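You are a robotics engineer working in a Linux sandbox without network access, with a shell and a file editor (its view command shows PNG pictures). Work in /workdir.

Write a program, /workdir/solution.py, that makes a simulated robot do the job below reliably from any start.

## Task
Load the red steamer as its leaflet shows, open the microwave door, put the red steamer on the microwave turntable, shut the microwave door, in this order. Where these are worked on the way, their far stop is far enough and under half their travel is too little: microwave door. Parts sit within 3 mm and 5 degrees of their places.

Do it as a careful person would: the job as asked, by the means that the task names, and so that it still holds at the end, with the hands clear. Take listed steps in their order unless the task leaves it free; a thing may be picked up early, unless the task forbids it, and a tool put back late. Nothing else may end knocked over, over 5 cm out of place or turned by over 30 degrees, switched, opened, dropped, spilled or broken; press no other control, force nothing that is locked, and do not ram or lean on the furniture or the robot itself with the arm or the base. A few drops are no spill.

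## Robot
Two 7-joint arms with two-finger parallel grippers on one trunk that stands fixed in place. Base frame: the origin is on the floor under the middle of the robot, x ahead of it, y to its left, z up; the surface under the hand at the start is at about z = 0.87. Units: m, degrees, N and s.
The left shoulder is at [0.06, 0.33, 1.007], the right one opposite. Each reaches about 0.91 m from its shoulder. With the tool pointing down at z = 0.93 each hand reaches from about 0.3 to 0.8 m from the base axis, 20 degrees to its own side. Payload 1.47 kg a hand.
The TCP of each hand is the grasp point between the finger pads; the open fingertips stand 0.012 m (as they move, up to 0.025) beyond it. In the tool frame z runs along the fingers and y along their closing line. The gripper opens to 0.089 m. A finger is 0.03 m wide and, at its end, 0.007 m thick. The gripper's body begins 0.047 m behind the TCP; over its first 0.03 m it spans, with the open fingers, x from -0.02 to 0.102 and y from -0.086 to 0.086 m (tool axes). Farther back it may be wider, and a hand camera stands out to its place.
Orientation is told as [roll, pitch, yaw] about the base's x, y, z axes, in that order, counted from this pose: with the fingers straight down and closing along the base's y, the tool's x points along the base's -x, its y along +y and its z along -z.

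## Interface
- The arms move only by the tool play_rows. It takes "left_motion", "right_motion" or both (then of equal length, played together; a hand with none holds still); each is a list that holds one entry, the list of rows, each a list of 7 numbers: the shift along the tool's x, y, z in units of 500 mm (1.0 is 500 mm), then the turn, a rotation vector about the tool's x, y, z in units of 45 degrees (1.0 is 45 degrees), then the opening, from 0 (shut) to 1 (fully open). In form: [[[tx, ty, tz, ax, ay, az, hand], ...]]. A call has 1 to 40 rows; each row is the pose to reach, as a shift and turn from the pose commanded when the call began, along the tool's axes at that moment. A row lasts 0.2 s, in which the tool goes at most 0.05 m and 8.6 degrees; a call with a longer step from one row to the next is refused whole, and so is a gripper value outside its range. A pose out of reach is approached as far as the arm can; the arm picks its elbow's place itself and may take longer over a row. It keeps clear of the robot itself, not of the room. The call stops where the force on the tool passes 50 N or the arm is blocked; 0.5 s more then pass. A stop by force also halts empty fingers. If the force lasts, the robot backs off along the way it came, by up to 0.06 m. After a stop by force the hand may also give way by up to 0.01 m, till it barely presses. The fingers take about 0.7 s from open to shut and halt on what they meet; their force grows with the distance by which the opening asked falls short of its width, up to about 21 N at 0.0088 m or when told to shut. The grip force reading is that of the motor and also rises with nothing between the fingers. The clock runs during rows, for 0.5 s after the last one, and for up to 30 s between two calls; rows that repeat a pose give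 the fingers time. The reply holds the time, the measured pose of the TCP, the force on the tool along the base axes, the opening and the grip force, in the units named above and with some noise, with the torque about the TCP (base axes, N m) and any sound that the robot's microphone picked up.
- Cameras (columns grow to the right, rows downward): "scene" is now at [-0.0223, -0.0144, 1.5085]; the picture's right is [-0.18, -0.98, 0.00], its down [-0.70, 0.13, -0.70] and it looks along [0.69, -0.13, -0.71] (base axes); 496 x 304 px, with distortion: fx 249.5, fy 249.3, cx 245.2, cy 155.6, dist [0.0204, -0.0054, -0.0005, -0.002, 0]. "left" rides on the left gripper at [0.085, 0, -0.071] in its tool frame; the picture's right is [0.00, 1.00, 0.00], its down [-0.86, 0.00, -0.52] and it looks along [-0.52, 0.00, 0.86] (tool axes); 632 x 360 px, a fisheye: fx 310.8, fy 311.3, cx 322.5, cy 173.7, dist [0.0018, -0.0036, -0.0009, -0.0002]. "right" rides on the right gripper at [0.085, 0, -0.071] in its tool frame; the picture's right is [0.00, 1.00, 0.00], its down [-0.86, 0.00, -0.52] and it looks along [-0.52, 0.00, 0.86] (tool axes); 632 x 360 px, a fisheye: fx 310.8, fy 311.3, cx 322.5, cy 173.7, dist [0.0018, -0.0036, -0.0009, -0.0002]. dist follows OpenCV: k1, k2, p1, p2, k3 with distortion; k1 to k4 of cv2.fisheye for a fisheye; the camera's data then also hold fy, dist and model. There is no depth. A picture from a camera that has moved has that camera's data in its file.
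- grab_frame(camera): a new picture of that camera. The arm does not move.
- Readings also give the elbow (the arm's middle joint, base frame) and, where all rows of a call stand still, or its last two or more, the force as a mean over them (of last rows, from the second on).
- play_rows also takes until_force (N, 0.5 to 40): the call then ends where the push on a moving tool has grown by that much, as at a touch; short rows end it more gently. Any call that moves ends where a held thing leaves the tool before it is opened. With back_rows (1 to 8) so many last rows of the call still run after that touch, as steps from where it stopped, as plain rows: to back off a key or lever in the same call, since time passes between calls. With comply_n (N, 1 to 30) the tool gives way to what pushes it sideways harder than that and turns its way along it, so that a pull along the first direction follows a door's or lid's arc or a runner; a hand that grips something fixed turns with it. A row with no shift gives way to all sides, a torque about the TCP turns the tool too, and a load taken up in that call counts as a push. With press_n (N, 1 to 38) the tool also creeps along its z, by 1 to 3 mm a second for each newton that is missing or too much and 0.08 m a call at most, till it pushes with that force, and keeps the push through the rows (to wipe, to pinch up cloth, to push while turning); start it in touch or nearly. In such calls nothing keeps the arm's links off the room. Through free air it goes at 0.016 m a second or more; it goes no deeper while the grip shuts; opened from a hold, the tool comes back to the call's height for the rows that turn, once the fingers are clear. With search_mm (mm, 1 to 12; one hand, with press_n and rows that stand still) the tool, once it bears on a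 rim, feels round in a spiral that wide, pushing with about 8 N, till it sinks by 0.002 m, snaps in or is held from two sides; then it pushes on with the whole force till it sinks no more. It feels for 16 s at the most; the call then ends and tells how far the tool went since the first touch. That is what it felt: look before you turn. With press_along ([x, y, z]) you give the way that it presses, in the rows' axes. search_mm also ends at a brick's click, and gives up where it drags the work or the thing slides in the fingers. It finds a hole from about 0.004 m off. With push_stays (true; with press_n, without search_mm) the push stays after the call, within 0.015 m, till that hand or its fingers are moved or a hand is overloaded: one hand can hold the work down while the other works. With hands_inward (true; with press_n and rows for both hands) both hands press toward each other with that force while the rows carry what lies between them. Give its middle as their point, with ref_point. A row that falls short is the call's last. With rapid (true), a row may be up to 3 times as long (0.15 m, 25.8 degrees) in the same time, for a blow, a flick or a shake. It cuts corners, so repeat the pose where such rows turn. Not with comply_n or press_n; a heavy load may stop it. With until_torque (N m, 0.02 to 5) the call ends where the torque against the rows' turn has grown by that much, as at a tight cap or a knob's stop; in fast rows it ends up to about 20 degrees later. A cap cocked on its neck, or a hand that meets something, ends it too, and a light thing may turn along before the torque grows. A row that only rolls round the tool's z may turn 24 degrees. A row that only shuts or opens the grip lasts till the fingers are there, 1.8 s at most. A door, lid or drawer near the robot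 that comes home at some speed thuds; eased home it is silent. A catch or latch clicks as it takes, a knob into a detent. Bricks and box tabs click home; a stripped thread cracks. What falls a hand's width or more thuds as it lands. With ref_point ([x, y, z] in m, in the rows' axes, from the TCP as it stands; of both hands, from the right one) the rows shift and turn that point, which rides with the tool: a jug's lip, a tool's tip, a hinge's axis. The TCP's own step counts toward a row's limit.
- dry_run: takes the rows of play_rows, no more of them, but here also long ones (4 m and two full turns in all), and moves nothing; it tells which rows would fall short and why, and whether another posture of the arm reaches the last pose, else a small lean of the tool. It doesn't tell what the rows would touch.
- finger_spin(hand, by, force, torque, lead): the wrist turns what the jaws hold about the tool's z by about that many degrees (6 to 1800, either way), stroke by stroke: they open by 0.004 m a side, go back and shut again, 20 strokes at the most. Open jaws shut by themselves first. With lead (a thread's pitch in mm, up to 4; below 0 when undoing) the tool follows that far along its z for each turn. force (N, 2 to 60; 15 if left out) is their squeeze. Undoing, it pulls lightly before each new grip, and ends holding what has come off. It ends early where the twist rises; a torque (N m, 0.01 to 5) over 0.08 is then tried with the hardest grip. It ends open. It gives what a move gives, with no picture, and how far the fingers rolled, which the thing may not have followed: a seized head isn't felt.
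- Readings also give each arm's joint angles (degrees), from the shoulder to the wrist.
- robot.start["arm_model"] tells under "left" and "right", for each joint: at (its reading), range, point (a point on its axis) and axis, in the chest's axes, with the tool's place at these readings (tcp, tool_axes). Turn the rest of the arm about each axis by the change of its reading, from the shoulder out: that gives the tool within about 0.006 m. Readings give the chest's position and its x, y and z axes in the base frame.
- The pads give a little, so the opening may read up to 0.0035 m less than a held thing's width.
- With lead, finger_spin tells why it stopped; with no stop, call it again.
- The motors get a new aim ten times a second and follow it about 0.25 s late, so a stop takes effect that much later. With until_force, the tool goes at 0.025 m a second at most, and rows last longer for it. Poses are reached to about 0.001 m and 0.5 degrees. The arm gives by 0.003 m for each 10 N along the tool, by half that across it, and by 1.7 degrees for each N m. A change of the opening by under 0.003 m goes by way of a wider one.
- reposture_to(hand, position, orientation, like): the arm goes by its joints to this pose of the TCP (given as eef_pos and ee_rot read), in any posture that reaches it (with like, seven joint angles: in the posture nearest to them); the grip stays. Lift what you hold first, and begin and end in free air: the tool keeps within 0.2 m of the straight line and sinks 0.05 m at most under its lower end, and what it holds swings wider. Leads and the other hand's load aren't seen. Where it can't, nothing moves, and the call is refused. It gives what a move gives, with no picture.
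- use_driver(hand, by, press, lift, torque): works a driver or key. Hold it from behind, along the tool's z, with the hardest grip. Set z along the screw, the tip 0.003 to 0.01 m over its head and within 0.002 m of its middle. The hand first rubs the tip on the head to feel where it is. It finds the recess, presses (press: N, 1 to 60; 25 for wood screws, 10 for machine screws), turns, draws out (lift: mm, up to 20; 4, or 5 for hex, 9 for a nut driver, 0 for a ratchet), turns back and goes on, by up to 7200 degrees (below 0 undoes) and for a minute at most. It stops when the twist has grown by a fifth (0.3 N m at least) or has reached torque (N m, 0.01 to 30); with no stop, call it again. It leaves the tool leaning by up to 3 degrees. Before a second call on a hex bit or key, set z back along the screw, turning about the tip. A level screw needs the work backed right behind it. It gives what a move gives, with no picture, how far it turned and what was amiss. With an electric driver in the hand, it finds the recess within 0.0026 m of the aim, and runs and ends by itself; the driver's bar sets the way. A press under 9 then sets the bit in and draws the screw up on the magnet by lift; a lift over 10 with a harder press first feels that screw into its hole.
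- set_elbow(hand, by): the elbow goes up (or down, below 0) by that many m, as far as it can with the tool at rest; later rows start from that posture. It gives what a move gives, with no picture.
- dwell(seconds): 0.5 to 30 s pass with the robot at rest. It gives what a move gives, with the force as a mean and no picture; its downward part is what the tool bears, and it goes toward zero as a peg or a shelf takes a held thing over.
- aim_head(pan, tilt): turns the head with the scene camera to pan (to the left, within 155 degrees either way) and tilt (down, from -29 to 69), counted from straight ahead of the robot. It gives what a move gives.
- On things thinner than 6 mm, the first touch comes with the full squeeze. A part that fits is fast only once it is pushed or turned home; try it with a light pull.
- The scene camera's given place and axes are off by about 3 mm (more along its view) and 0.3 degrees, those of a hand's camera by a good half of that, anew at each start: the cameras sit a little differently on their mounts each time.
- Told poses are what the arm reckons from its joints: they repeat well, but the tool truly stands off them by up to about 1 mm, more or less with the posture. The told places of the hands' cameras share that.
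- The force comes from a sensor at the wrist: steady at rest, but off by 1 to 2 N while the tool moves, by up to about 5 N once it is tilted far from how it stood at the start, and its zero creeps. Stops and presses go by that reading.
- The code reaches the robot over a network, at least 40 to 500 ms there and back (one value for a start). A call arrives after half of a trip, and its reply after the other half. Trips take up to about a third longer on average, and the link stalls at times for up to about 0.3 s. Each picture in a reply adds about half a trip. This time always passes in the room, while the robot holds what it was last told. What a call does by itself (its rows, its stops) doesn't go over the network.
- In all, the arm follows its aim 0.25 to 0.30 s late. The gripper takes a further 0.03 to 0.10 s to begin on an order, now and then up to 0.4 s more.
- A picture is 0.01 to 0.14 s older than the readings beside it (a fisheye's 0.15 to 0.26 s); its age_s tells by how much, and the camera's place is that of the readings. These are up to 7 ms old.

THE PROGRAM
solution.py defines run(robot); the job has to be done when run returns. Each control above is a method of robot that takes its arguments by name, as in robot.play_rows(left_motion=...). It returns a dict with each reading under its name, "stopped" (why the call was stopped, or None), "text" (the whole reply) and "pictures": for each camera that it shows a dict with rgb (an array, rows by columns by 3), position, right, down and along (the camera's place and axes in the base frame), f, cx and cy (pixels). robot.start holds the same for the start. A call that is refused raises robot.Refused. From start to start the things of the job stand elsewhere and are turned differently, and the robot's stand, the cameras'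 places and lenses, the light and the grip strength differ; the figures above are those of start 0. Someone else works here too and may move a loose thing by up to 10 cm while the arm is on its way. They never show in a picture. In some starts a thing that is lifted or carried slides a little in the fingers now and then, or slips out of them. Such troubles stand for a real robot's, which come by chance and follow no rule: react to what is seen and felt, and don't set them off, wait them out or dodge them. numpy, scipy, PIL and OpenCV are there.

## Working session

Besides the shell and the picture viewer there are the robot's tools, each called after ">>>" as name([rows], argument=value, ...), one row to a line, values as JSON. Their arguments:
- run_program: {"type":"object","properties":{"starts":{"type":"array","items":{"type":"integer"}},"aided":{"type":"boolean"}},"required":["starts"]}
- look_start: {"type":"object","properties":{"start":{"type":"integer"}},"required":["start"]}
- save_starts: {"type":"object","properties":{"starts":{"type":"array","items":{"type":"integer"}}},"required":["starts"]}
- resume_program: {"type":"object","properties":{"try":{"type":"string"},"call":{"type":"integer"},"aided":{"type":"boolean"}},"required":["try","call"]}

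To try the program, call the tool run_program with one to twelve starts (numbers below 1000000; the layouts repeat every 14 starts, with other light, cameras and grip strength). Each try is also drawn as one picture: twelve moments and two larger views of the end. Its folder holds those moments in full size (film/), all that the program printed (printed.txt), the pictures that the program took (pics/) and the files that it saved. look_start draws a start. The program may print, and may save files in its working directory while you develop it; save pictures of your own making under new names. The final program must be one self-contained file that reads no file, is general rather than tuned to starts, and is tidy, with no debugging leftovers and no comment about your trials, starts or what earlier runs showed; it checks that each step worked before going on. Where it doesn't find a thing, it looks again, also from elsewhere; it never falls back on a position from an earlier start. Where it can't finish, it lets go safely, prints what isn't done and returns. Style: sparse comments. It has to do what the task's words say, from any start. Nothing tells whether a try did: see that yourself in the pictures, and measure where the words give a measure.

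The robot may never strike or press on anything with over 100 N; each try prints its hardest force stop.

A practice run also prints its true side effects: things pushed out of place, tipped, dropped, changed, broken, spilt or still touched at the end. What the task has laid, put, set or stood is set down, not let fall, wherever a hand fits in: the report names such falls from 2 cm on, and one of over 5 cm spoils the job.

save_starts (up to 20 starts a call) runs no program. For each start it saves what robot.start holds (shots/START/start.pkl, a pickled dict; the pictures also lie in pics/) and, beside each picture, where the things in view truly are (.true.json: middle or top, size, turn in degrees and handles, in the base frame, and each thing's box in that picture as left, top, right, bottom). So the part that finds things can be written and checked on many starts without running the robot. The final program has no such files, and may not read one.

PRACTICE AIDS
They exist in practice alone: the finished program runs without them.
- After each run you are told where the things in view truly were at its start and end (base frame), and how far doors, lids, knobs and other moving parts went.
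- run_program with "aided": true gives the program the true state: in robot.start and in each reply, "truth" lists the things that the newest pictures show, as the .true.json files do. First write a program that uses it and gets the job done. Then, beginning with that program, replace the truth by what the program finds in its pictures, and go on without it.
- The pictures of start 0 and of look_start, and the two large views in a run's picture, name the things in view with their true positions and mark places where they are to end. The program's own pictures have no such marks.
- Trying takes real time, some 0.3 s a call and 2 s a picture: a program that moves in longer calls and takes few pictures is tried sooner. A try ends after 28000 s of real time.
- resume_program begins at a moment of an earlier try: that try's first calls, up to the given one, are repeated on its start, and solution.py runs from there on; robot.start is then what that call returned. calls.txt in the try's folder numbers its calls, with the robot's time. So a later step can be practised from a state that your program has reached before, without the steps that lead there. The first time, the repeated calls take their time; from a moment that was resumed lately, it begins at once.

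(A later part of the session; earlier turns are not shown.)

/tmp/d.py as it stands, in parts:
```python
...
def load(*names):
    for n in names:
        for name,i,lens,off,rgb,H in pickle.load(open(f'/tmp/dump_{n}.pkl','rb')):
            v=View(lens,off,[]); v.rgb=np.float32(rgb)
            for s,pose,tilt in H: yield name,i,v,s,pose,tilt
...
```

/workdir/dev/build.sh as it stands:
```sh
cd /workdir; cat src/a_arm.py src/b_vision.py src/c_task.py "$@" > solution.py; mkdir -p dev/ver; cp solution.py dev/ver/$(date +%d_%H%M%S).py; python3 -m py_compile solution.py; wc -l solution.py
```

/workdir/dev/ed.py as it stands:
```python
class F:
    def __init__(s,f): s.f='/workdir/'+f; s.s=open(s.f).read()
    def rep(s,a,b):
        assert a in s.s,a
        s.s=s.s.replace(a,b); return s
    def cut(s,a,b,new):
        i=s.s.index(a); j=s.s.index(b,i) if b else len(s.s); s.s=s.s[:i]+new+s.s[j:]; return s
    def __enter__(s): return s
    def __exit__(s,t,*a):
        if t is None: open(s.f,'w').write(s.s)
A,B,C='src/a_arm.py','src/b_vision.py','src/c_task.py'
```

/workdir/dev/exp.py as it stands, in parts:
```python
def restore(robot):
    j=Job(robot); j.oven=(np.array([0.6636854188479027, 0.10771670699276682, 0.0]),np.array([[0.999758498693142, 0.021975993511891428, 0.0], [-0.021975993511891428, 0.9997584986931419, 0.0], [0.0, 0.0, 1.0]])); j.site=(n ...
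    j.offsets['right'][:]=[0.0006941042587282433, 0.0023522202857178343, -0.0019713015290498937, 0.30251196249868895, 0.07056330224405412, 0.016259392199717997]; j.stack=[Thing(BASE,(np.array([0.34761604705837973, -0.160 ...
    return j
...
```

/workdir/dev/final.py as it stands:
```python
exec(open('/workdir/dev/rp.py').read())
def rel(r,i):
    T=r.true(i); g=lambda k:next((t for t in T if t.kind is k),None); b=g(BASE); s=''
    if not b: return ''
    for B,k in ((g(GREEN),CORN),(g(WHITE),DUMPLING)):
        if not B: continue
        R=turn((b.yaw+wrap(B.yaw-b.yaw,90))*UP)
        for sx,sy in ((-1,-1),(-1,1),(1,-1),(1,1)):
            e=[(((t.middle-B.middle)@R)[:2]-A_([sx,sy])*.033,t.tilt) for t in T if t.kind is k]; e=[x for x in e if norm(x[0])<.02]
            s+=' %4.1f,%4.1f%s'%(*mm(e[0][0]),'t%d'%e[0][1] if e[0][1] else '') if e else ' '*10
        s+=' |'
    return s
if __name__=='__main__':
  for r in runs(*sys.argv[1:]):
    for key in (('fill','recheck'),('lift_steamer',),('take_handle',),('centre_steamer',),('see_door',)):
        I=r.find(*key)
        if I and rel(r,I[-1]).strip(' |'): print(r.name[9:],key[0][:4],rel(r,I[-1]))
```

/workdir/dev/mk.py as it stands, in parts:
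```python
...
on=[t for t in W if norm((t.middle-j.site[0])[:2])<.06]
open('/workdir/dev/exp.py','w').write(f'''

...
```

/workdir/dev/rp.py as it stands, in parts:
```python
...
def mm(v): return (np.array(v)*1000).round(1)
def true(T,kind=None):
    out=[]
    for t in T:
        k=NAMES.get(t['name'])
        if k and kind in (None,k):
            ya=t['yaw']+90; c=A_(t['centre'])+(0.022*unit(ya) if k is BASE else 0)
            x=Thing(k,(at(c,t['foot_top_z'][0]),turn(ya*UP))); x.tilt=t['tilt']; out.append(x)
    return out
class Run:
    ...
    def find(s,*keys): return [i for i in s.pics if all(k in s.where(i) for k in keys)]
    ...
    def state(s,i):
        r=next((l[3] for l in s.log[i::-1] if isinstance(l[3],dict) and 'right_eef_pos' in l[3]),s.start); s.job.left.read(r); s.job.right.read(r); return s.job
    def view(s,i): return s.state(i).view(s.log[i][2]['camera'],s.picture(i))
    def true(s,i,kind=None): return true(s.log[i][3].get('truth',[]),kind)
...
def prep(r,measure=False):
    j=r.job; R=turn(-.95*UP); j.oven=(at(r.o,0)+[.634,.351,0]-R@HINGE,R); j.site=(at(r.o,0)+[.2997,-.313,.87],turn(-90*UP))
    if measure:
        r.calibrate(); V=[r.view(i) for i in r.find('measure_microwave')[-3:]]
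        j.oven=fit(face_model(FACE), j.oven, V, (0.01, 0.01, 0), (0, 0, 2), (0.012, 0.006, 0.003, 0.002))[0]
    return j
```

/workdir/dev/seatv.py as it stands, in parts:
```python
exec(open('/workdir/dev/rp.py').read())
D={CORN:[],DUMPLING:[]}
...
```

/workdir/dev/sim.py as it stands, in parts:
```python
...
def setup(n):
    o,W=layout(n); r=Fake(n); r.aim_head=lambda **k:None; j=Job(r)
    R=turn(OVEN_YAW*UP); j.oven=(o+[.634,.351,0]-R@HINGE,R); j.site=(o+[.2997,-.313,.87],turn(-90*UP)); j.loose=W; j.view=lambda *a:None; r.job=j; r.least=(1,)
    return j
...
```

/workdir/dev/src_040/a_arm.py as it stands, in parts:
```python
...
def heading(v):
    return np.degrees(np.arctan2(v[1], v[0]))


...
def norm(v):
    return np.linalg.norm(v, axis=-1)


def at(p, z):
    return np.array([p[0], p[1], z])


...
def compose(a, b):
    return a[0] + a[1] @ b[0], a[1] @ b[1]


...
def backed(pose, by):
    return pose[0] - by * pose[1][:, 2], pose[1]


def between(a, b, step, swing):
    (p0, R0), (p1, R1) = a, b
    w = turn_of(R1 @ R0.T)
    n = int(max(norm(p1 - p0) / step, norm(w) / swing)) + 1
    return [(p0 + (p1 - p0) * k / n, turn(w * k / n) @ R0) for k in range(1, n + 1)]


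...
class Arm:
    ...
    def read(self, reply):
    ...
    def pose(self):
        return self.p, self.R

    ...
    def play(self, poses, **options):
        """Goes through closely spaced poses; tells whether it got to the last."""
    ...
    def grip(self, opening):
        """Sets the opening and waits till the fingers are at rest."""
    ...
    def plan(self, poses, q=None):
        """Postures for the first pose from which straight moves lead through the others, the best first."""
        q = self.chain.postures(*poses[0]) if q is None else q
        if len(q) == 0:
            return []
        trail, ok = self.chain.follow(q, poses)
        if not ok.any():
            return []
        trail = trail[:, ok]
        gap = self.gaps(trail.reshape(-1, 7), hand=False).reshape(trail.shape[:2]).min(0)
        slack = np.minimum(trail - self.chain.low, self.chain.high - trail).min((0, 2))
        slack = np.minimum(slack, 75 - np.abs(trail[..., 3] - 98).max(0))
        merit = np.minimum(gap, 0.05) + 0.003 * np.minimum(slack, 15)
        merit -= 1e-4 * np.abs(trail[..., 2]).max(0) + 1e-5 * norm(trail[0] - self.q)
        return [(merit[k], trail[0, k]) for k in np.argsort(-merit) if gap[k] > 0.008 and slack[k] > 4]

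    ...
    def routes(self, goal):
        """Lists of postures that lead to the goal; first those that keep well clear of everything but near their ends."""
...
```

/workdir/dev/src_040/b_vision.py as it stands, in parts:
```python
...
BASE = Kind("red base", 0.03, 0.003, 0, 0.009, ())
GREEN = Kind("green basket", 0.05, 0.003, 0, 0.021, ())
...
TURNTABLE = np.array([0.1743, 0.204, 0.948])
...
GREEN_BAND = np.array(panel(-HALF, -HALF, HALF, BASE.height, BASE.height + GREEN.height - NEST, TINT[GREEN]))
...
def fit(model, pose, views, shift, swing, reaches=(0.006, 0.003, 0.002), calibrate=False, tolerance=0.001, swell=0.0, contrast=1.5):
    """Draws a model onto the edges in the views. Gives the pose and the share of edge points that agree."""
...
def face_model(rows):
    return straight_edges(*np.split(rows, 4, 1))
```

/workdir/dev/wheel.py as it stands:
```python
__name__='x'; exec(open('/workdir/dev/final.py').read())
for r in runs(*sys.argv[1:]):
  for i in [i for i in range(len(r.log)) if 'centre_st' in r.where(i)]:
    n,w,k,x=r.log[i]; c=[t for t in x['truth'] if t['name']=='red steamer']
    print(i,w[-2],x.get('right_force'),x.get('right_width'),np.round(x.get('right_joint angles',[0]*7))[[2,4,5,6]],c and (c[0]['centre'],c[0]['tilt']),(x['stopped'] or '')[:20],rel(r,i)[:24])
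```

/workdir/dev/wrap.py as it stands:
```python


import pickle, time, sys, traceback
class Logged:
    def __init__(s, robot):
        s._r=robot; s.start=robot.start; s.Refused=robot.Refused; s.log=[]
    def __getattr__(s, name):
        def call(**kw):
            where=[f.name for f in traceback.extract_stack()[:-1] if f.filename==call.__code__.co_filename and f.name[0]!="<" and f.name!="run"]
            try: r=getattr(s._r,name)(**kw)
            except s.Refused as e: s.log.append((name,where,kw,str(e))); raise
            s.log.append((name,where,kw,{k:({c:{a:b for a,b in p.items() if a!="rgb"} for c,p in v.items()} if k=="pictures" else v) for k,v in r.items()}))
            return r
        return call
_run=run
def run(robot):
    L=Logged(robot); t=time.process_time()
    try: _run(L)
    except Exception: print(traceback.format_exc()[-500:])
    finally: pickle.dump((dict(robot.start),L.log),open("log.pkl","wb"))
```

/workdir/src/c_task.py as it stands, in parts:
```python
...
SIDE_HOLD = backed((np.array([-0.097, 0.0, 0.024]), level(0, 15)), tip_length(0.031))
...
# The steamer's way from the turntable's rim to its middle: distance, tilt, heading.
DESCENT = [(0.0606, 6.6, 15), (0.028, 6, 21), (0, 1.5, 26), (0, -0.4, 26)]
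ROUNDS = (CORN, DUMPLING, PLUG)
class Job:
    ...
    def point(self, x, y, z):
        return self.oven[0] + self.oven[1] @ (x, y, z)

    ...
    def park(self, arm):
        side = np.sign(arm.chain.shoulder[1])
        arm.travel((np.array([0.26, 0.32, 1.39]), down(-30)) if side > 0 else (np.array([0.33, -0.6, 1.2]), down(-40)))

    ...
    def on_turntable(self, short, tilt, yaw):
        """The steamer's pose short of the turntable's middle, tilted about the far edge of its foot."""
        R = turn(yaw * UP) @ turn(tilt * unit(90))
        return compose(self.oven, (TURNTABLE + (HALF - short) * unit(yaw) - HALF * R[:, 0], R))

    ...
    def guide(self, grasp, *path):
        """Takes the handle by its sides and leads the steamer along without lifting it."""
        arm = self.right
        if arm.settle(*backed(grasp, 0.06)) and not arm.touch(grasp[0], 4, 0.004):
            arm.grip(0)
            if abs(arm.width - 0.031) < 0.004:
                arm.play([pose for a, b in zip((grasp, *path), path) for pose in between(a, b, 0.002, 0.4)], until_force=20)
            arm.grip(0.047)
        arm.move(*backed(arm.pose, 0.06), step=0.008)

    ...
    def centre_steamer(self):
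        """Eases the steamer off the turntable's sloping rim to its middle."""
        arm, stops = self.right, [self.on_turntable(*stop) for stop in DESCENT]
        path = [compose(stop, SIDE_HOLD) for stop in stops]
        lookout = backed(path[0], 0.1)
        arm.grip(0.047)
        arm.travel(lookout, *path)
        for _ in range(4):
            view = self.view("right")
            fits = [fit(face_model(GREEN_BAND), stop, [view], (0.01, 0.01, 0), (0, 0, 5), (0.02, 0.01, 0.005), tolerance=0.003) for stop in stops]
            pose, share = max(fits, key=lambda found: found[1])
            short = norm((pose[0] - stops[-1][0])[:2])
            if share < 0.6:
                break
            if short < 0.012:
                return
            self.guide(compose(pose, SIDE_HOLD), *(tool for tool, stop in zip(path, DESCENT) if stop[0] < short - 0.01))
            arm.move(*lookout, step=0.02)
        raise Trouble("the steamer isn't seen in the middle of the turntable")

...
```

>>> resume_program(try="040_start161", call=503, aided=true)

```text
start 161: the program ran to its end; ended at 926 s after 35 calls; force stops 0; side effects: none; picture: runs/042_start161/film.png
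truly, at the start (base frame, m): red steamer middle [0.355, -0.241, 0.885], turned -91.0 degrees; green steamer basket middle [0.363, -0.424, 0.899], turned -89.0 degrees; corn piece middle [0.732, -0.201, 0.886], turned 77.0 degrees; corn piece middle [0.681, -0.125, 0.89], turned -165.0 degrees; corn piece middle [0.792, -0.087, 0.886], turned -46.0 degrees; corn piece middle [0.742, -0.33, 0.886], turned -175.0 degrees; white steamer basket middle [0.367, -0.594, 0.899], turned -89.0 degrees; dumpling middle [0.56, -0.103, 0.889], turned 66.0 degrees; dumpling middle [0.751, -0.269, 0.885], turned 106.0 degrees; dumpling middle [0.571, -0.192, 0.889], turned 50.0 degrees; dumpling middle [0.605, -0.267, 0.889], turned -90.0 degrees; red steamer lid middle [0.371, -0.764, 0.888], turned -89.0 degrees; white vent plug middle [0.5, -0.266, 0.883], turned 63.0 degrees; microwave door middle [0.688, 0.304, 1.039], turned to 0.0 degrees (shut 0.0, open 100.0); power level key middle [0.665, 0.07, 1.096], slid to -0.0 (shut 0.0, open 0.001); reheat key middle [0.664, 0.033, 1.094], slid to -0.0 (shut 0.0, open 0.001)
truly, at the end (base frame, m): red steamer middle [0.821, 0.297, 0.963], turned -65.0 degrees; green steamer basket middle [0.841, 0.307, 0.997], turned 25.0 degrees; corn piece middle [0.883, 0.292, 0.998], turned -80.0 degrees; corn piece middle [0.855, 0.351, 0.998], turned -31.0 degrees; white steamer basket middle [0.84, 0.307, 1.041], turned 115.0 degrees; dumpling middle [0.883, 0.291, 1.041], turned -165.0 degrees; dumpling middle [0.824, 0.263, 1.041], turned -94.0 degrees; dumpling middle [0.796, 0.324, 1.041], turned -166.0 degrees; dumpling middle [0.855, 0.351, 1.041], turned 25.0 degrees; red steamer lid middle [0.84, 0.308, 1.074], turned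 115.0 degrees; white vent plug middle [0.84, 0.308, 1.089], turned -167.0 degrees; microwave door middle [0.489, 0.531, 1.039], turned to 99.8 degrees (shut 0.0, open 100.0); seven key middle [0.665, 0.084, 1.035], slid to -0.0 (shut 0.0, open 0.001); four key middle [0.665, 0.084, 1.056], slid to -0.0 (shut 0.0, open 0.001); timer key middle [0.665, 0.084, 1.014], slid to -0.0 (shut 0.0, open 0.001); one key middle [0.665, 0.084, 1.076], slid to -0.0 (shut 0.0, open 0.001)
truly, parts that move: microwave door turns from 0 (shut) to 100 (open) degrees: 0 at the start, 0 to 99.8 on the way, 99.8 at the end; power level key slides from 0 (shut) to 1 (open) mm: -0 at the start, -0 to -0 on the way, -0 at the end; reheat key slides from 0 (shut) to 1 (open) mm: -0 at the start, -0 to -0 on the way, -0 at the end; hot drink key slides from 0 (shut) to 1 (open) mm: -0 at the start, -0 to -0 on the way, -0 at the end; three key slides from 0 (shut) to 1 (open) mm: -0 at the start, -0 to -0 on the way, -0 at the end; one key slides from 0 (shut) to 1 (open) mm: -0 at the start, -0 to -0 on the way, -0 at the end; four key slides from 0 (shut) to 1 (open) mm: -0 at the start, -0 to -0 on the way, -0 at the end; nine key slides from 0 (shut) to 1 (open) mm: -0 at the start, -0 to -0 on the way, -0 at the end
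ght)
    ~~~~~~~~~^^^^^^^^^^^^
  File "solution.py", line 908, in park
    arm.travel((np.array([0.26, 0.32, 1.39]), down(-30)) if side > 0 else (np.array([0.33, -0.6, 1.2]), down(-40)))
    ~~~~~~~~~~^^^^^^^^^^^^^^^^^^^^^^^^^^^^^^^^^^^^^^^^^^^^^^^^^^^^^^^^^^^^^^^^^^^^^^^^^^^^^^^^^^^^^^^^^^^^^^^^^^^^^
  File "solution.py", line 379, in travel
    raise Trouble(f"the {self.side} arm finds no way to {np.round(poses[0][0], 2)}")
<run_path>.Trouble: the right arm finds no way to [ 0.33 -0.6   1.2 ]
```

```bash
cd /workdir && export OMP_NUM_THREADS=1 && python3 dev/wheel.py 042 | cut -c1-120; cat > dev/sim4.py <<'E'
__name__='x'; exec(open('/workdir/dev/sim.py').read())
for n in map(int,sys.argv[1:]):
  j=setup(n); j.loose=[]; j.park(j.left); j.park(j.right); j.door=100; a=j.right; a.grip(.047); goal=a.q.copy()
  path=[compose(j.on_turntable(*s),SIDE_HOLD) for s in DESCENT]
  for back in (.1,.18):
    out=[]
    for m,q in a.plan([backed(path[0],back),*path])[:6]:
        a.q=q; out.append(f"{m:.3f} sw{q[2]:.0f} j5 {q[4]:.0f}: {len(list(itertools.islice(a.routes(goal),10)))}")
    print(n,back,' | '.join(out))
E
python3 dev/sim4.py 7 3 & python3 dev/sim4.py 9 0 10; wait
```

```text
21 grip [-1.1, 0.0, -0.2] 0.0468 [   7. -116.   54. -138.] ([0.765, 0.288, 0.973], 6)    0.0,-0.0t6  1.9,-0.5t6
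22 reach [-1.1, -0.3, -0.1] 0.0468 [  -2. -103.   47.  -81.] ([0.765, 0.288, 0.973], 6)    0.0,-0.0t6  1.9,-0.5t6
23 reach [-1.2, 0.0, 0.3] 0.0468 [-29. -71.  27. 101.] ([0.765, 0.288, 0.973], 6)    0.0,-0.0t6  1.9,-0.5t6
24 centre_steamer None None [0 0 0 0] ([0.765, 0.288, 0.973], 6)    0.0,-0.0t6  1.9,-0.5t6
25 move [-1.2, 0.1, 0.1] 0.0468 [-26. -67.  24.  96.] ([0.765, 0.288, 0.973], 6)    0.0,-0.0t6  1.9,-0.5t6
26 move [-1.4, -0.1, 0.0] 0.0468 [-27. -67.  24.  97.] ([0.765, 0.288, 0.973], 6)    0.0,-0.0t6  1.9,-0.5t6
27 touch [-1.2, 0.1, -0.2] 0.0468 [-22. -60.  25.  88.] ([0.765, 0.288, 0.973], 6)    0.0,-0.0t6  1.9,-0.5t6
28 grip [-0.9, 0.0, 0.1] 0.0319 [-22. -60.  24.  88.] ([0.765, 0.288, 0.973], 6)   -0.7, 1.2t6  2.2, 0.5t6
29 grip [-1.0, 0.1, 0.1] 0.0319 [-22. -60.  24.  88.] ([0.765, 0.288, 0.973], 6)   -0.7, 1.2t6  2.2, 0.5t6
30 guide [1.6, 0.1, 1.0] 0.0319 [-27. -62.   7.  90.] ([0.821, 0.297, 0.963], 0)   -1.9, 0.7  2.1, 0.2 -1.
31 grip [-1.2, -0.2, 0.1] 0.0476 [-27. -62.   7.  90.] ([0.821, 0.297, 0.963], 0)   -1.5, 1.6  2.1, 0.2 -1.
32 move [-1.0, -0.3, -0.1] 0.0476 [-55. -85.  -5. 131.] ([0.821, 0.297, 0.963], 0)   -1.9, 0.7  2.1, 0.2 -1.
33 move [-1.3, 0.2, 0.3] 0.0476 [-38. -64.  23.  99.] ([0.821, 0.297, 0.963], 0)   -1.9, 0.7  2.1, 0.2 -1.
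34 centre_steamer None None [0 0 0 0] ([0.821, 0.297, 0.963], 0)   -1.9, 0.7  2.1, 0.2 -1.
7 0.1 0.084 sw-30 j5 -71: 2 | 0.083 sw-15 j5 -80: 0 | 0.082 sw50 j5 -111: 6 | 0.082 sw0 j5 -87: 1 | 0.081 sw30 j5 -101: 3 | 0.080 sw15 j5 -94: 2
7 0.18 0.084 sw-15 j5 -82: 10 | 0.084 sw50 j5 -102: 10 | 0.083 sw0 j5 -87: 10 | 0.082 sw30 j5 -95: 10 | 0.082 sw15 j5 -91: 10 | 0.080 sw80 j5 -120: 10
3 0.1 0.087 sw0 j5 -94: 3 | 0.086 sw15 j5 -97: 2 | 0.085 sw-15 j5 -90: 2 | 0.084 sw30 j5 -101: 5 | 0.083 sw-30 j5 -86: 3 | 0.082 sw50 j5 -107: 4
3 0.18 0.088 sw0 j5 -90: 10 | 0.087 sw15 j5 -91: 10 | 0.086 sw30 j5 -93: 10 | 0.086 sw-15 j5 -88: 10 | 0.084 sw50 j5 -96: 10 | 0.084 sw-30 j5 -86: 9
9 0.1 0.082 sw50 j5 -118: 4 | 0.081 sw-15 j5 62: 8 | 0.081 sw0 j5 63: 8 | 0.081 sw-30 j5 62: 7 | 0.078 sw-50 j5 60: 6 | 0.077 sw15 j5 63: 9
9 0.18 0.077 sw15 j5 76: 10 | 0.075 sw0 j5 76: 10 | 0.075 sw-50 j5 -111: 10 | 0.075 sw30 j5 76: 10 | 0.075 sw30 j5 -102: 10 | 0.071 sw-15 j5 76: 10
0 0.1 0.087 sw0 j5 -104: 3 | 0.086 sw15 j5 -105: 4 | 0.085 sw-15 j5 -104: 3 | 0.085 sw-15 j5 82: 8 | 0.084 sw30 j5 -106: 5 | 0.082 sw50 j5 -107: 5
0 0.18 0.088 sw0 j5 -96: 10 | 0.087 sw15 j5 -96: 10 | 0.086 sw30 j5 -95: 10 | 0.084 sw50 j5 -92: 10 | 0.080 sw-15 j5 -97: 10 | 0.066 sw-15 j5 88: 9
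10 0.1 0.087 sw0 j5 -99: 2 | 0.086 sw15 j5 -102: 2 | 0.086 sw-15 j5 -97: 2 | 0.086 sw0 j5 89: 8 | 0.084 sw30 j5 -105: 4 | 0.084 sw-30 j5 -93: 1
10 0.18 0.088 sw0 j5 -95: 10 | 0.087 sw15 j5 -96: 10 | 0.087 sw-15 j5 -94: 10 | 0.086 sw-30 j5 -93: 10 | 0.086 sw30 j5 -97: 10 | 0.083 sw50 j5 -99: 10
```

```bash
cd /workdir && export OMP_NUM_THREADS=1 && python3 - <<'E'
exec(open('dev/ed.py').read())
with F(C) as f:
    f.rep("lookout = backed(path[0], 0.1)","lookout = backed(path[0], 0.18)")
    f.rep("(0.028, 6, 21), (0, 1.5, 26), (0, -0.4, 26)","(0.028, 6, 20), (0, 1.5, 24), (0, -0.4, 24)")
with F(A) as f:
    f.rep('''        merit = np.minimum(gap, 0.05) + 0.003 * np.minimum(slack, 15)
''','''        wrist_bend = np.abs(trail[..., 5]).min(0)
        merit = np.minimum(gap, 0.05) + 0.003 * np.minimum(slack, 15) + 0.0006 * np.minimum(wrist_bend - 18, 0)
''')
E
python3 dev/sim4.py 7 3 & python3 dev/sim4.py 9 0 10; wait; python3 - <<'E'
import pickle,glob,collections
c=collections.Counter()
for f in glob.glob('/workdir/runs/040_*/log.pkl'):
    for n,w,k,x in pickle.load(open(f,'rb'))[1]:
        if n=='play_rows':
            h='left' if 'left_motion' in k else 'right'
            if abs(x[h+'_joint angles'][5])<18: c[f[-11:-8],h,[a for a in w if a in('unlatch','push_door','carry_in','centre_steamer','pick','put','let_go','look')][0]]+=1
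print(dict(c))
E
```

```text
7 0.1 0.084 sw80 j5 -131: 9 | 0.083 sw50 j5 -111: 6 | 0.081 sw0 j5 -87: 1 | 0.081 sw30 j5 -101: 3 | 0.080 sw15 j5 -94: 2 | 0.080 sw-15 j5 -80: 0
7 0.18 0.084 sw80 j5 -120: 10 | 0.083 sw50 j5 -102: 10 | 0.083 sw0 j5 -87: 10 | 0.082 sw-15 j5 -82: 10 | 0.082 sw15 j5 -91: 10 | 0.081 sw30 j5 -95: 10
3 0.1 0.091 sw0 j5 -94: 3 | 0.090 sw15 j5 -97: 2 | 0.089 sw30 j5 -101: 5 | 0.087 sw50 j5 -107: 4 | 0.085 sw-15 j5 -90: 2 | 0.084 sw80 j5 -123: 4
3 0.18 0.091 sw15 j5 -91: 10 | 0.091 sw0 j5 -90: 10 | 0.090 sw30 j5 -93: 10 | 0.088 sw50 j5 -96: 10 | 0.085 sw80 j5 -107: 10 | 0.085 sw-15 j5 -88: 10
9 0.1 0.088 sw30 j5 -117: 3 | 0.087 sw15 j5 -117: 3 | 0.087 sw-30 j5 62: 7 | 0.087 sw-15 j5 62: 8 | 0.086 sw50 j5 -118: 4 | 0.083 sw0 j5 63: 8
9 0.18 0.086 sw15 j5 -103: 10 | 0.085 sw30 j5 -102: 10 | 0.080 sw-50 j5 -111: 10 | 0.079 sw0 j5 76: 10 | 0.078 sw15 j5 76: 10 | 0.076 sw-15 j5 76: 10
0 0.1 0.091 sw0 j5 -104: 3 | 0.090 sw15 j5 -105: 4 | 0.089 sw30 j5 -106: 5 | 0.087 sw-15 j5 -104: 3 | 0.087 sw50 j5 -107: 5 | 0.086 sw-15 j5 82: 8
0 0.18 0.090 sw0 j5 -96: 10 | 0.090 sw15 j5 -96: 10 | 0.088 sw30 j5 -95: 10 | 0.086 sw50 j5 -92: 10 | 0.085 sw-15 j5 -97: 10 | 0.069 sw-15 j5 88: 9
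10 0.1 0.091 sw0 j5 89: 8 | 0.090 sw15 j5 -102: 2 | 0.089 sw30 j5 -105: 4 | 0.088 sw0 j5 -99: 2 | 0.087 sw50 j5 -110: 6 | 0.084 sw80 j5 -124: 3
10 0.18 0.091 sw15 j5 -96: 10 | 0.090 sw30 j5 -97: 10 | 0.088 sw50 j5 -99: 10 | 0.088 sw0 j5 -95: 10 | 0.085 sw80 j5 -107: 10 | 0.083 sw-15 j5 -94: 10
{('166', 'right', 'put'): 4, ('152', 'right', 'put'): 4}
```

```bash
cd /workdir && sh dev/build.sh dev/exp.py
```

```text
1530 solution.py
```

>>> resume_program(try="040_start161", call=503, aided=true)

```text
start 161: the program ran to its end; ended at 987 s after 55 calls; force stops 0; side effects: none; picture: runs/043_start161/film.png
truly, at the start (base frame, m): red steamer middle [0.355, -0.241, 0.885], turned -91.0 degrees; green steamer basket middle [0.363, -0.424, 0.899], turned -89.0 degrees; corn piece middle [0.732, -0.201, 0.886], turned 77.0 degrees; corn piece middle [0.681, -0.125, 0.89], turned -165.0 degrees; corn piece middle [0.792, -0.087, 0.886], turned -46.0 degrees; corn piece middle [0.742, -0.33, 0.886], turned -175.0 degrees; white steamer basket middle [0.367, -0.594, 0.899], turned -89.0 degrees; dumpling middle [0.56, -0.103, 0.889], turned 66.0 degrees; dumpling middle [0.751, -0.269, 0.885], turned 106.0 degrees; dumpling middle [0.571, -0.192, 0.889], turned 50.0 degrees; dumpling middle [0.605, -0.267, 0.889], turned -90.0 degrees; red steamer lid middle [0.371, -0.764, 0.888], turned -89.0 degrees; white vent plug middle [0.5, -0.266, 0.883], turned 63.0 degrees; microwave door middle [0.688, 0.304, 1.039], turned to 0.0 degrees (shut 0.0, open 100.0); power level key middle [0.665, 0.07, 1.096], slid to -0.0 (shut 0.0, open 0.001); reheat key middle [0.664, 0.033, 1.094], slid to -0.0 (shut 0.0, open 0.001)
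truly, at the end (base frame, m): red steamer middle [0.818, 0.297, 0.963], turned -67.0 degrees; green steamer basket middle [0.838, 0.307, 0.997], turned 23.0 degrees; white steamer basket middle [0.837, 0.307, 1.041], turned 113.0 degrees; microwave door middle [0.688, 0.304, 1.039], turned to 0.0 degrees (shut 0.0, open 100.0); microwave turntable top [0.842, 0.307, 0.948], turned -90.0 degrees; long steamer tray middle [0.367, -0.594, 0.876], turned -89.0 degrees; mug middle [0.595, -0.53, 0.917], turned 160.0 degrees; cereal bowl middle [0.615, -0.7, 0.904], turned -90.0 degrees; mug middle [0.58, -0.39, 0.917], turned -125.0 degrees
truly, parts that move: microwave door turns from 0 (shut) to 100 (open) degrees: 0 at the start, 0 to 99.8 on the way, 0 at the end; power level key slides from 0 (shut) to 1 (open) mm: -0 at the start, -0 to -0 on the way, -0 at the end; reheat key slides from 0 (shut) to 1 (open) mm: -0 at the start, -0 to -0 on the way, -0 at the end; hot drink key slides from 0 (shut) to 1 (open) mm: -0 at the start, -0 to -0 on the way, -0 at the end; soup key slides from 0 (shut) to 1 (open) mm: -0 at the start, -0 to -0 on the way, -0 at the end; baked potato key slides from 0 (shut) to 1 (open) mm: -0 at the start, -0 to -0 on the way, -0 at the end; ready meal key slides from 0 (shut) to 1 (open) mm: -0 at the start, -0 to -0 on the way, -0 at the end; three key slides from 0 (shut) to 1 (open) mm: -0 at the start, -0 to -0 on the way, -0 at the end
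ok
```

```bash
cd /workdir && export OMP_NUM_THREADS=1 && python3 dev/wheel.py 043 | cut -c1-100; python3 - <<'E'
exec(open('/workdir/dev/rp.py').read()); exec(open('/workdir/dev/exp.py').read().split('def run')[0])
for n in ('042','043'):
  r=Run(n+'_start161'); j=r.job=restore(r)
  print('turntable est',j.point(*TURNTABLE), 'goal',compose(j.on_turntable(*DESCENT[-1]),SIDE_HOLD)[0])
  for i,(n,w,k,x) in enumerate(r.log):
    if w[-2]=='guide': print(x['right_eef_pos'],x['right_ee_rot'],x['right_joint angles'],x['right_elbow'])
  for i in r.find('centre_st'):
    v=r.view(i); t=r.true(i,GREEN)[0]
    for s in DESCENT:
        p,sh=fit(face_model(GREEN_BAND),j.on_turntable(*s),[v],(.01,.01,0),(0,0,5),(.02,.01,.005),tolerance=.003); print('  ',i,round(sh,2),p[0],round(heading(p[1][:,0]),1),end='')
    print(' true',r.true(i,BASE)[0].pose[0],r.true(i,BASE)[0].yaw)
E
```

```text
20 grip [-1.0, -0.1, -0.2] 0.0468 [   7. -116.   54. -139.] ([0.766, 0.288, 0.973], 6)              
21 reach [-1.2, -0.1, 0.0] 0.0468 [  24. -114.   58.  -83.] ([0.766, 0.288, 0.973], 6)              
22 reach [-1.1, 0.2, -0.1] 0.0468 [  76. -117.   75.   99.] ([0.766, 0.288, 0.973], 6)              
23 centre_steamer None None [0 0 0 0] ([0.766, 0.288, 0.973], 6)                          
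24 move [-1.1, 0.1, 0.0] 0.0468 [  67. -126.   65.   92.] ([0.766, 0.288, 0.973], 6)                
25 move [-1.3, -0.1, -0.1] 0.0468 [  67. -126.   65.   91.] ([0.766, 0.288, 0.973], 6)              
26 touch [-1.2, -0.1, 0.0] 0.0468 [  64. -127.   58.   85.] ([0.766, 0.288, 0.973], 6)              
27 grip [-1.0, 0.0, 0.5] 0.0319 [  64. -127.   58.   84.] ([0.766, 0.289, 0.973], 6)                
28 grip [-1.2, -0.1, 0.5] 0.0319 [  64. -127.   58.   84.] ([0.766, 0.289, 0.973], 6)               
29 guide [2.8, 2.2, 2.5] 0.0319 [  60. -135.   36.   83.] ([0.818, 0.298, 0.963], 0)                
30 grip [-1.2, 0.0, 0.1] 0.0476 [  60. -135.   36.   83.] ([0.818, 0.298, 0.963], 0)                
31 move [-0.9, 0.0, 0.3] 0.0476 [  58. -138.   46.   99.] ([0.818, 0.297, 0.963], 0)                
32 move [-1.1, -0.1, 0.1] 0.0476 [  71. -113.   71.  101.] ([0.818, 0.297, 0.963], 0)               
33 centre_steamer None None [0 0 0 0] ([0.818, 0.297, 0.963], 0)                          
turntable est [0.8424 0.3078 0.948 ] goal [0.7307 0.261  0.9771]
[0.7325, 0.2572, 0.979] [0.0, 75.2, -155.1] [48.7, 70.4, -26.6, 37.9, -62.3, 7.0, 90.0] [0.2699, -0.1261, 1.0608]
   24 1.0 [0.7856 0.2949 0.956 ] 14.2   24 1.0 [0.7881 0.2956 0.9553] 14.2   24 0.5 [0.813  0.2959 0.9498] 15.0   24 0.5 [0.8253 0.2949 0.9475] 14.5 true [0.7863 0.2933 0.948 ] 13.999999999999998
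   34 0.4 [0.8087 0.3063 0.956 ] 16.4   34 0.49 [0.8214 0.2992 0.9553] 25.3   34 0.9 [0.8369 0.3077 0.9498] 25.6   34 1.0 [0.8444 0.3115 0.9475] 25.5 true [0.8409 0.3063 0.948 ] 25.0
turntable est [0.8424 0.3078 0.948 ] goal [0.7307 0.261  0.9771]
[0.7317, 0.2612, 0.9792] [0.1, 75.3, -157.2] [25.8, 78.1, 60.4, 38.4, -135.1, 36.0, 83.3] [0.303, -0.1621, 1.0421]
   23 1.0 [0.7904 0.2953 0.956 ] 13.2   23 1.0 [0.7931 0.2959 0.9553] 13.2   23 0.72 [0.8142 0.2989 0.9498] 16.1   23 0.51 [0.8246 0.3022 0.9475] 19.9 true [0.7873 0.2933 0.948 ] 13.999999999999998
   33 0.49 [0.8157 0.2917 0.956 ] 17.1   33 0.5 [0.8206 0.3004 0.9553] 23.0   33 1.0 [0.8379 0.3098 0.9498] 23.6   33 1.0 [0.8471 0.3116 0.9475] 22.6 true [0.8383 0.3056 0.948 ] 23.000000000000004
```

```bash
cd /workdir && export OMP_NUM_THREADS=1 && python3 - <<'E'
exec(open('/workdir/dev/rp.py').read()); exec(open('/workdir/dev/exp.py').read().split('def run')[0])
for n in ('041_start156','042_start161','043_start161'):
  r=Run(n); j=r.job=restore(r)
  if '156' in n: o=prep(Run('040_start156'),True); j.oven=o.oven; j.offsets=o.offsets
  for i,s in zip(r.find('centre_st'),(DESCENT[0],DESCENT[-1])):
    v=r.view(i); t=r.true(i,GREEN)[0]; out=''
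    for z in (0,.003):
        p,sh=fit(face_model(GREEN_BAND),j.on_turntable(*s),[v],(.01,.01,z),(0,0,5),(.02,.01,.005),tolerance=.003); out+=f"  z{z} {sh:.2f} {mm(p[0]+p[1][:,2]*.049-at(t.middle,0))[:2]} dz {mm(p[0][2]-j.on_turntable(*s)[0][2])}"
    p=j.on_turntable(*s); print(n,i,out,'nominal',mm(p[0]+p[1][:,2]*.049-t.middle)[:2])
E
```

```text
041_start156 24   z0 0.90 [ 1.  -2.4] dz 0.0  z0.003 1.00 [5.5 0.8] dz -3.6 nominal [-2.4 -2.9]
041_start156 34   z0 1.00 [4.6 0.7] dz 0.0  z0.003 1.00 [6.6 1.2] dz -1.3 nominal [1.2 0. ]
042_start161 24   z0 1.00 [2.1 1.3] dz 0.0  z0.003 1.00 [5.4 2.2] dz -2.4 nominal [ 0.5 -0.1]
042_start161 34   z0 1.00 [3.  4.4] dz 0.0  z0.003 1.00 [3.9 4.5] dz -0.5 nominal [1.1 0.7]
043_start161 23   z0 1.00 [5.9 1.5] dz 0.0  z0.003 1.00 [7.6 2. ] dz -1.1 nominal [-0.5 -0.1]
043_start161 33   z0 1.00 [8.8 4.5] dz 0.0  z0.003 1.00 [6.4 4.1] dz 1.3 nominal [4.1 0.7]
```

```bash
cd /workdir && export OMP_NUM_THREADS=1 && python3 - <<'E'
exec(open('dev/ed.py').read())
with F(C) as f:
    f.rep("""            if short < 0.012:
                return
            self.guide(compose(pose, SIDE_HOLD), *(""","""            if short < 0.014:
                return
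            grasp = path[0] if norm(pose[0] - stops[0][0]) < 0.008 else compose(pose, SIDE_HOLD)
            self.guide(grasp, *(""")
    f.rep("""                arm.play([pose for a, b in zip((grasp, *path), path) for pose in between(a, b, 0.002, 0.4)], until_force=20)
""","""                legs = zip((grasp, *path), (*path, path[-1]))
                arm.play([pose for leg in legs for pose in between(*leg, 0.002, 0.4)], until_force=20)
""")
E
sh dev/build.sh dev/wrap.py
```

```text
1523 solution.py
```

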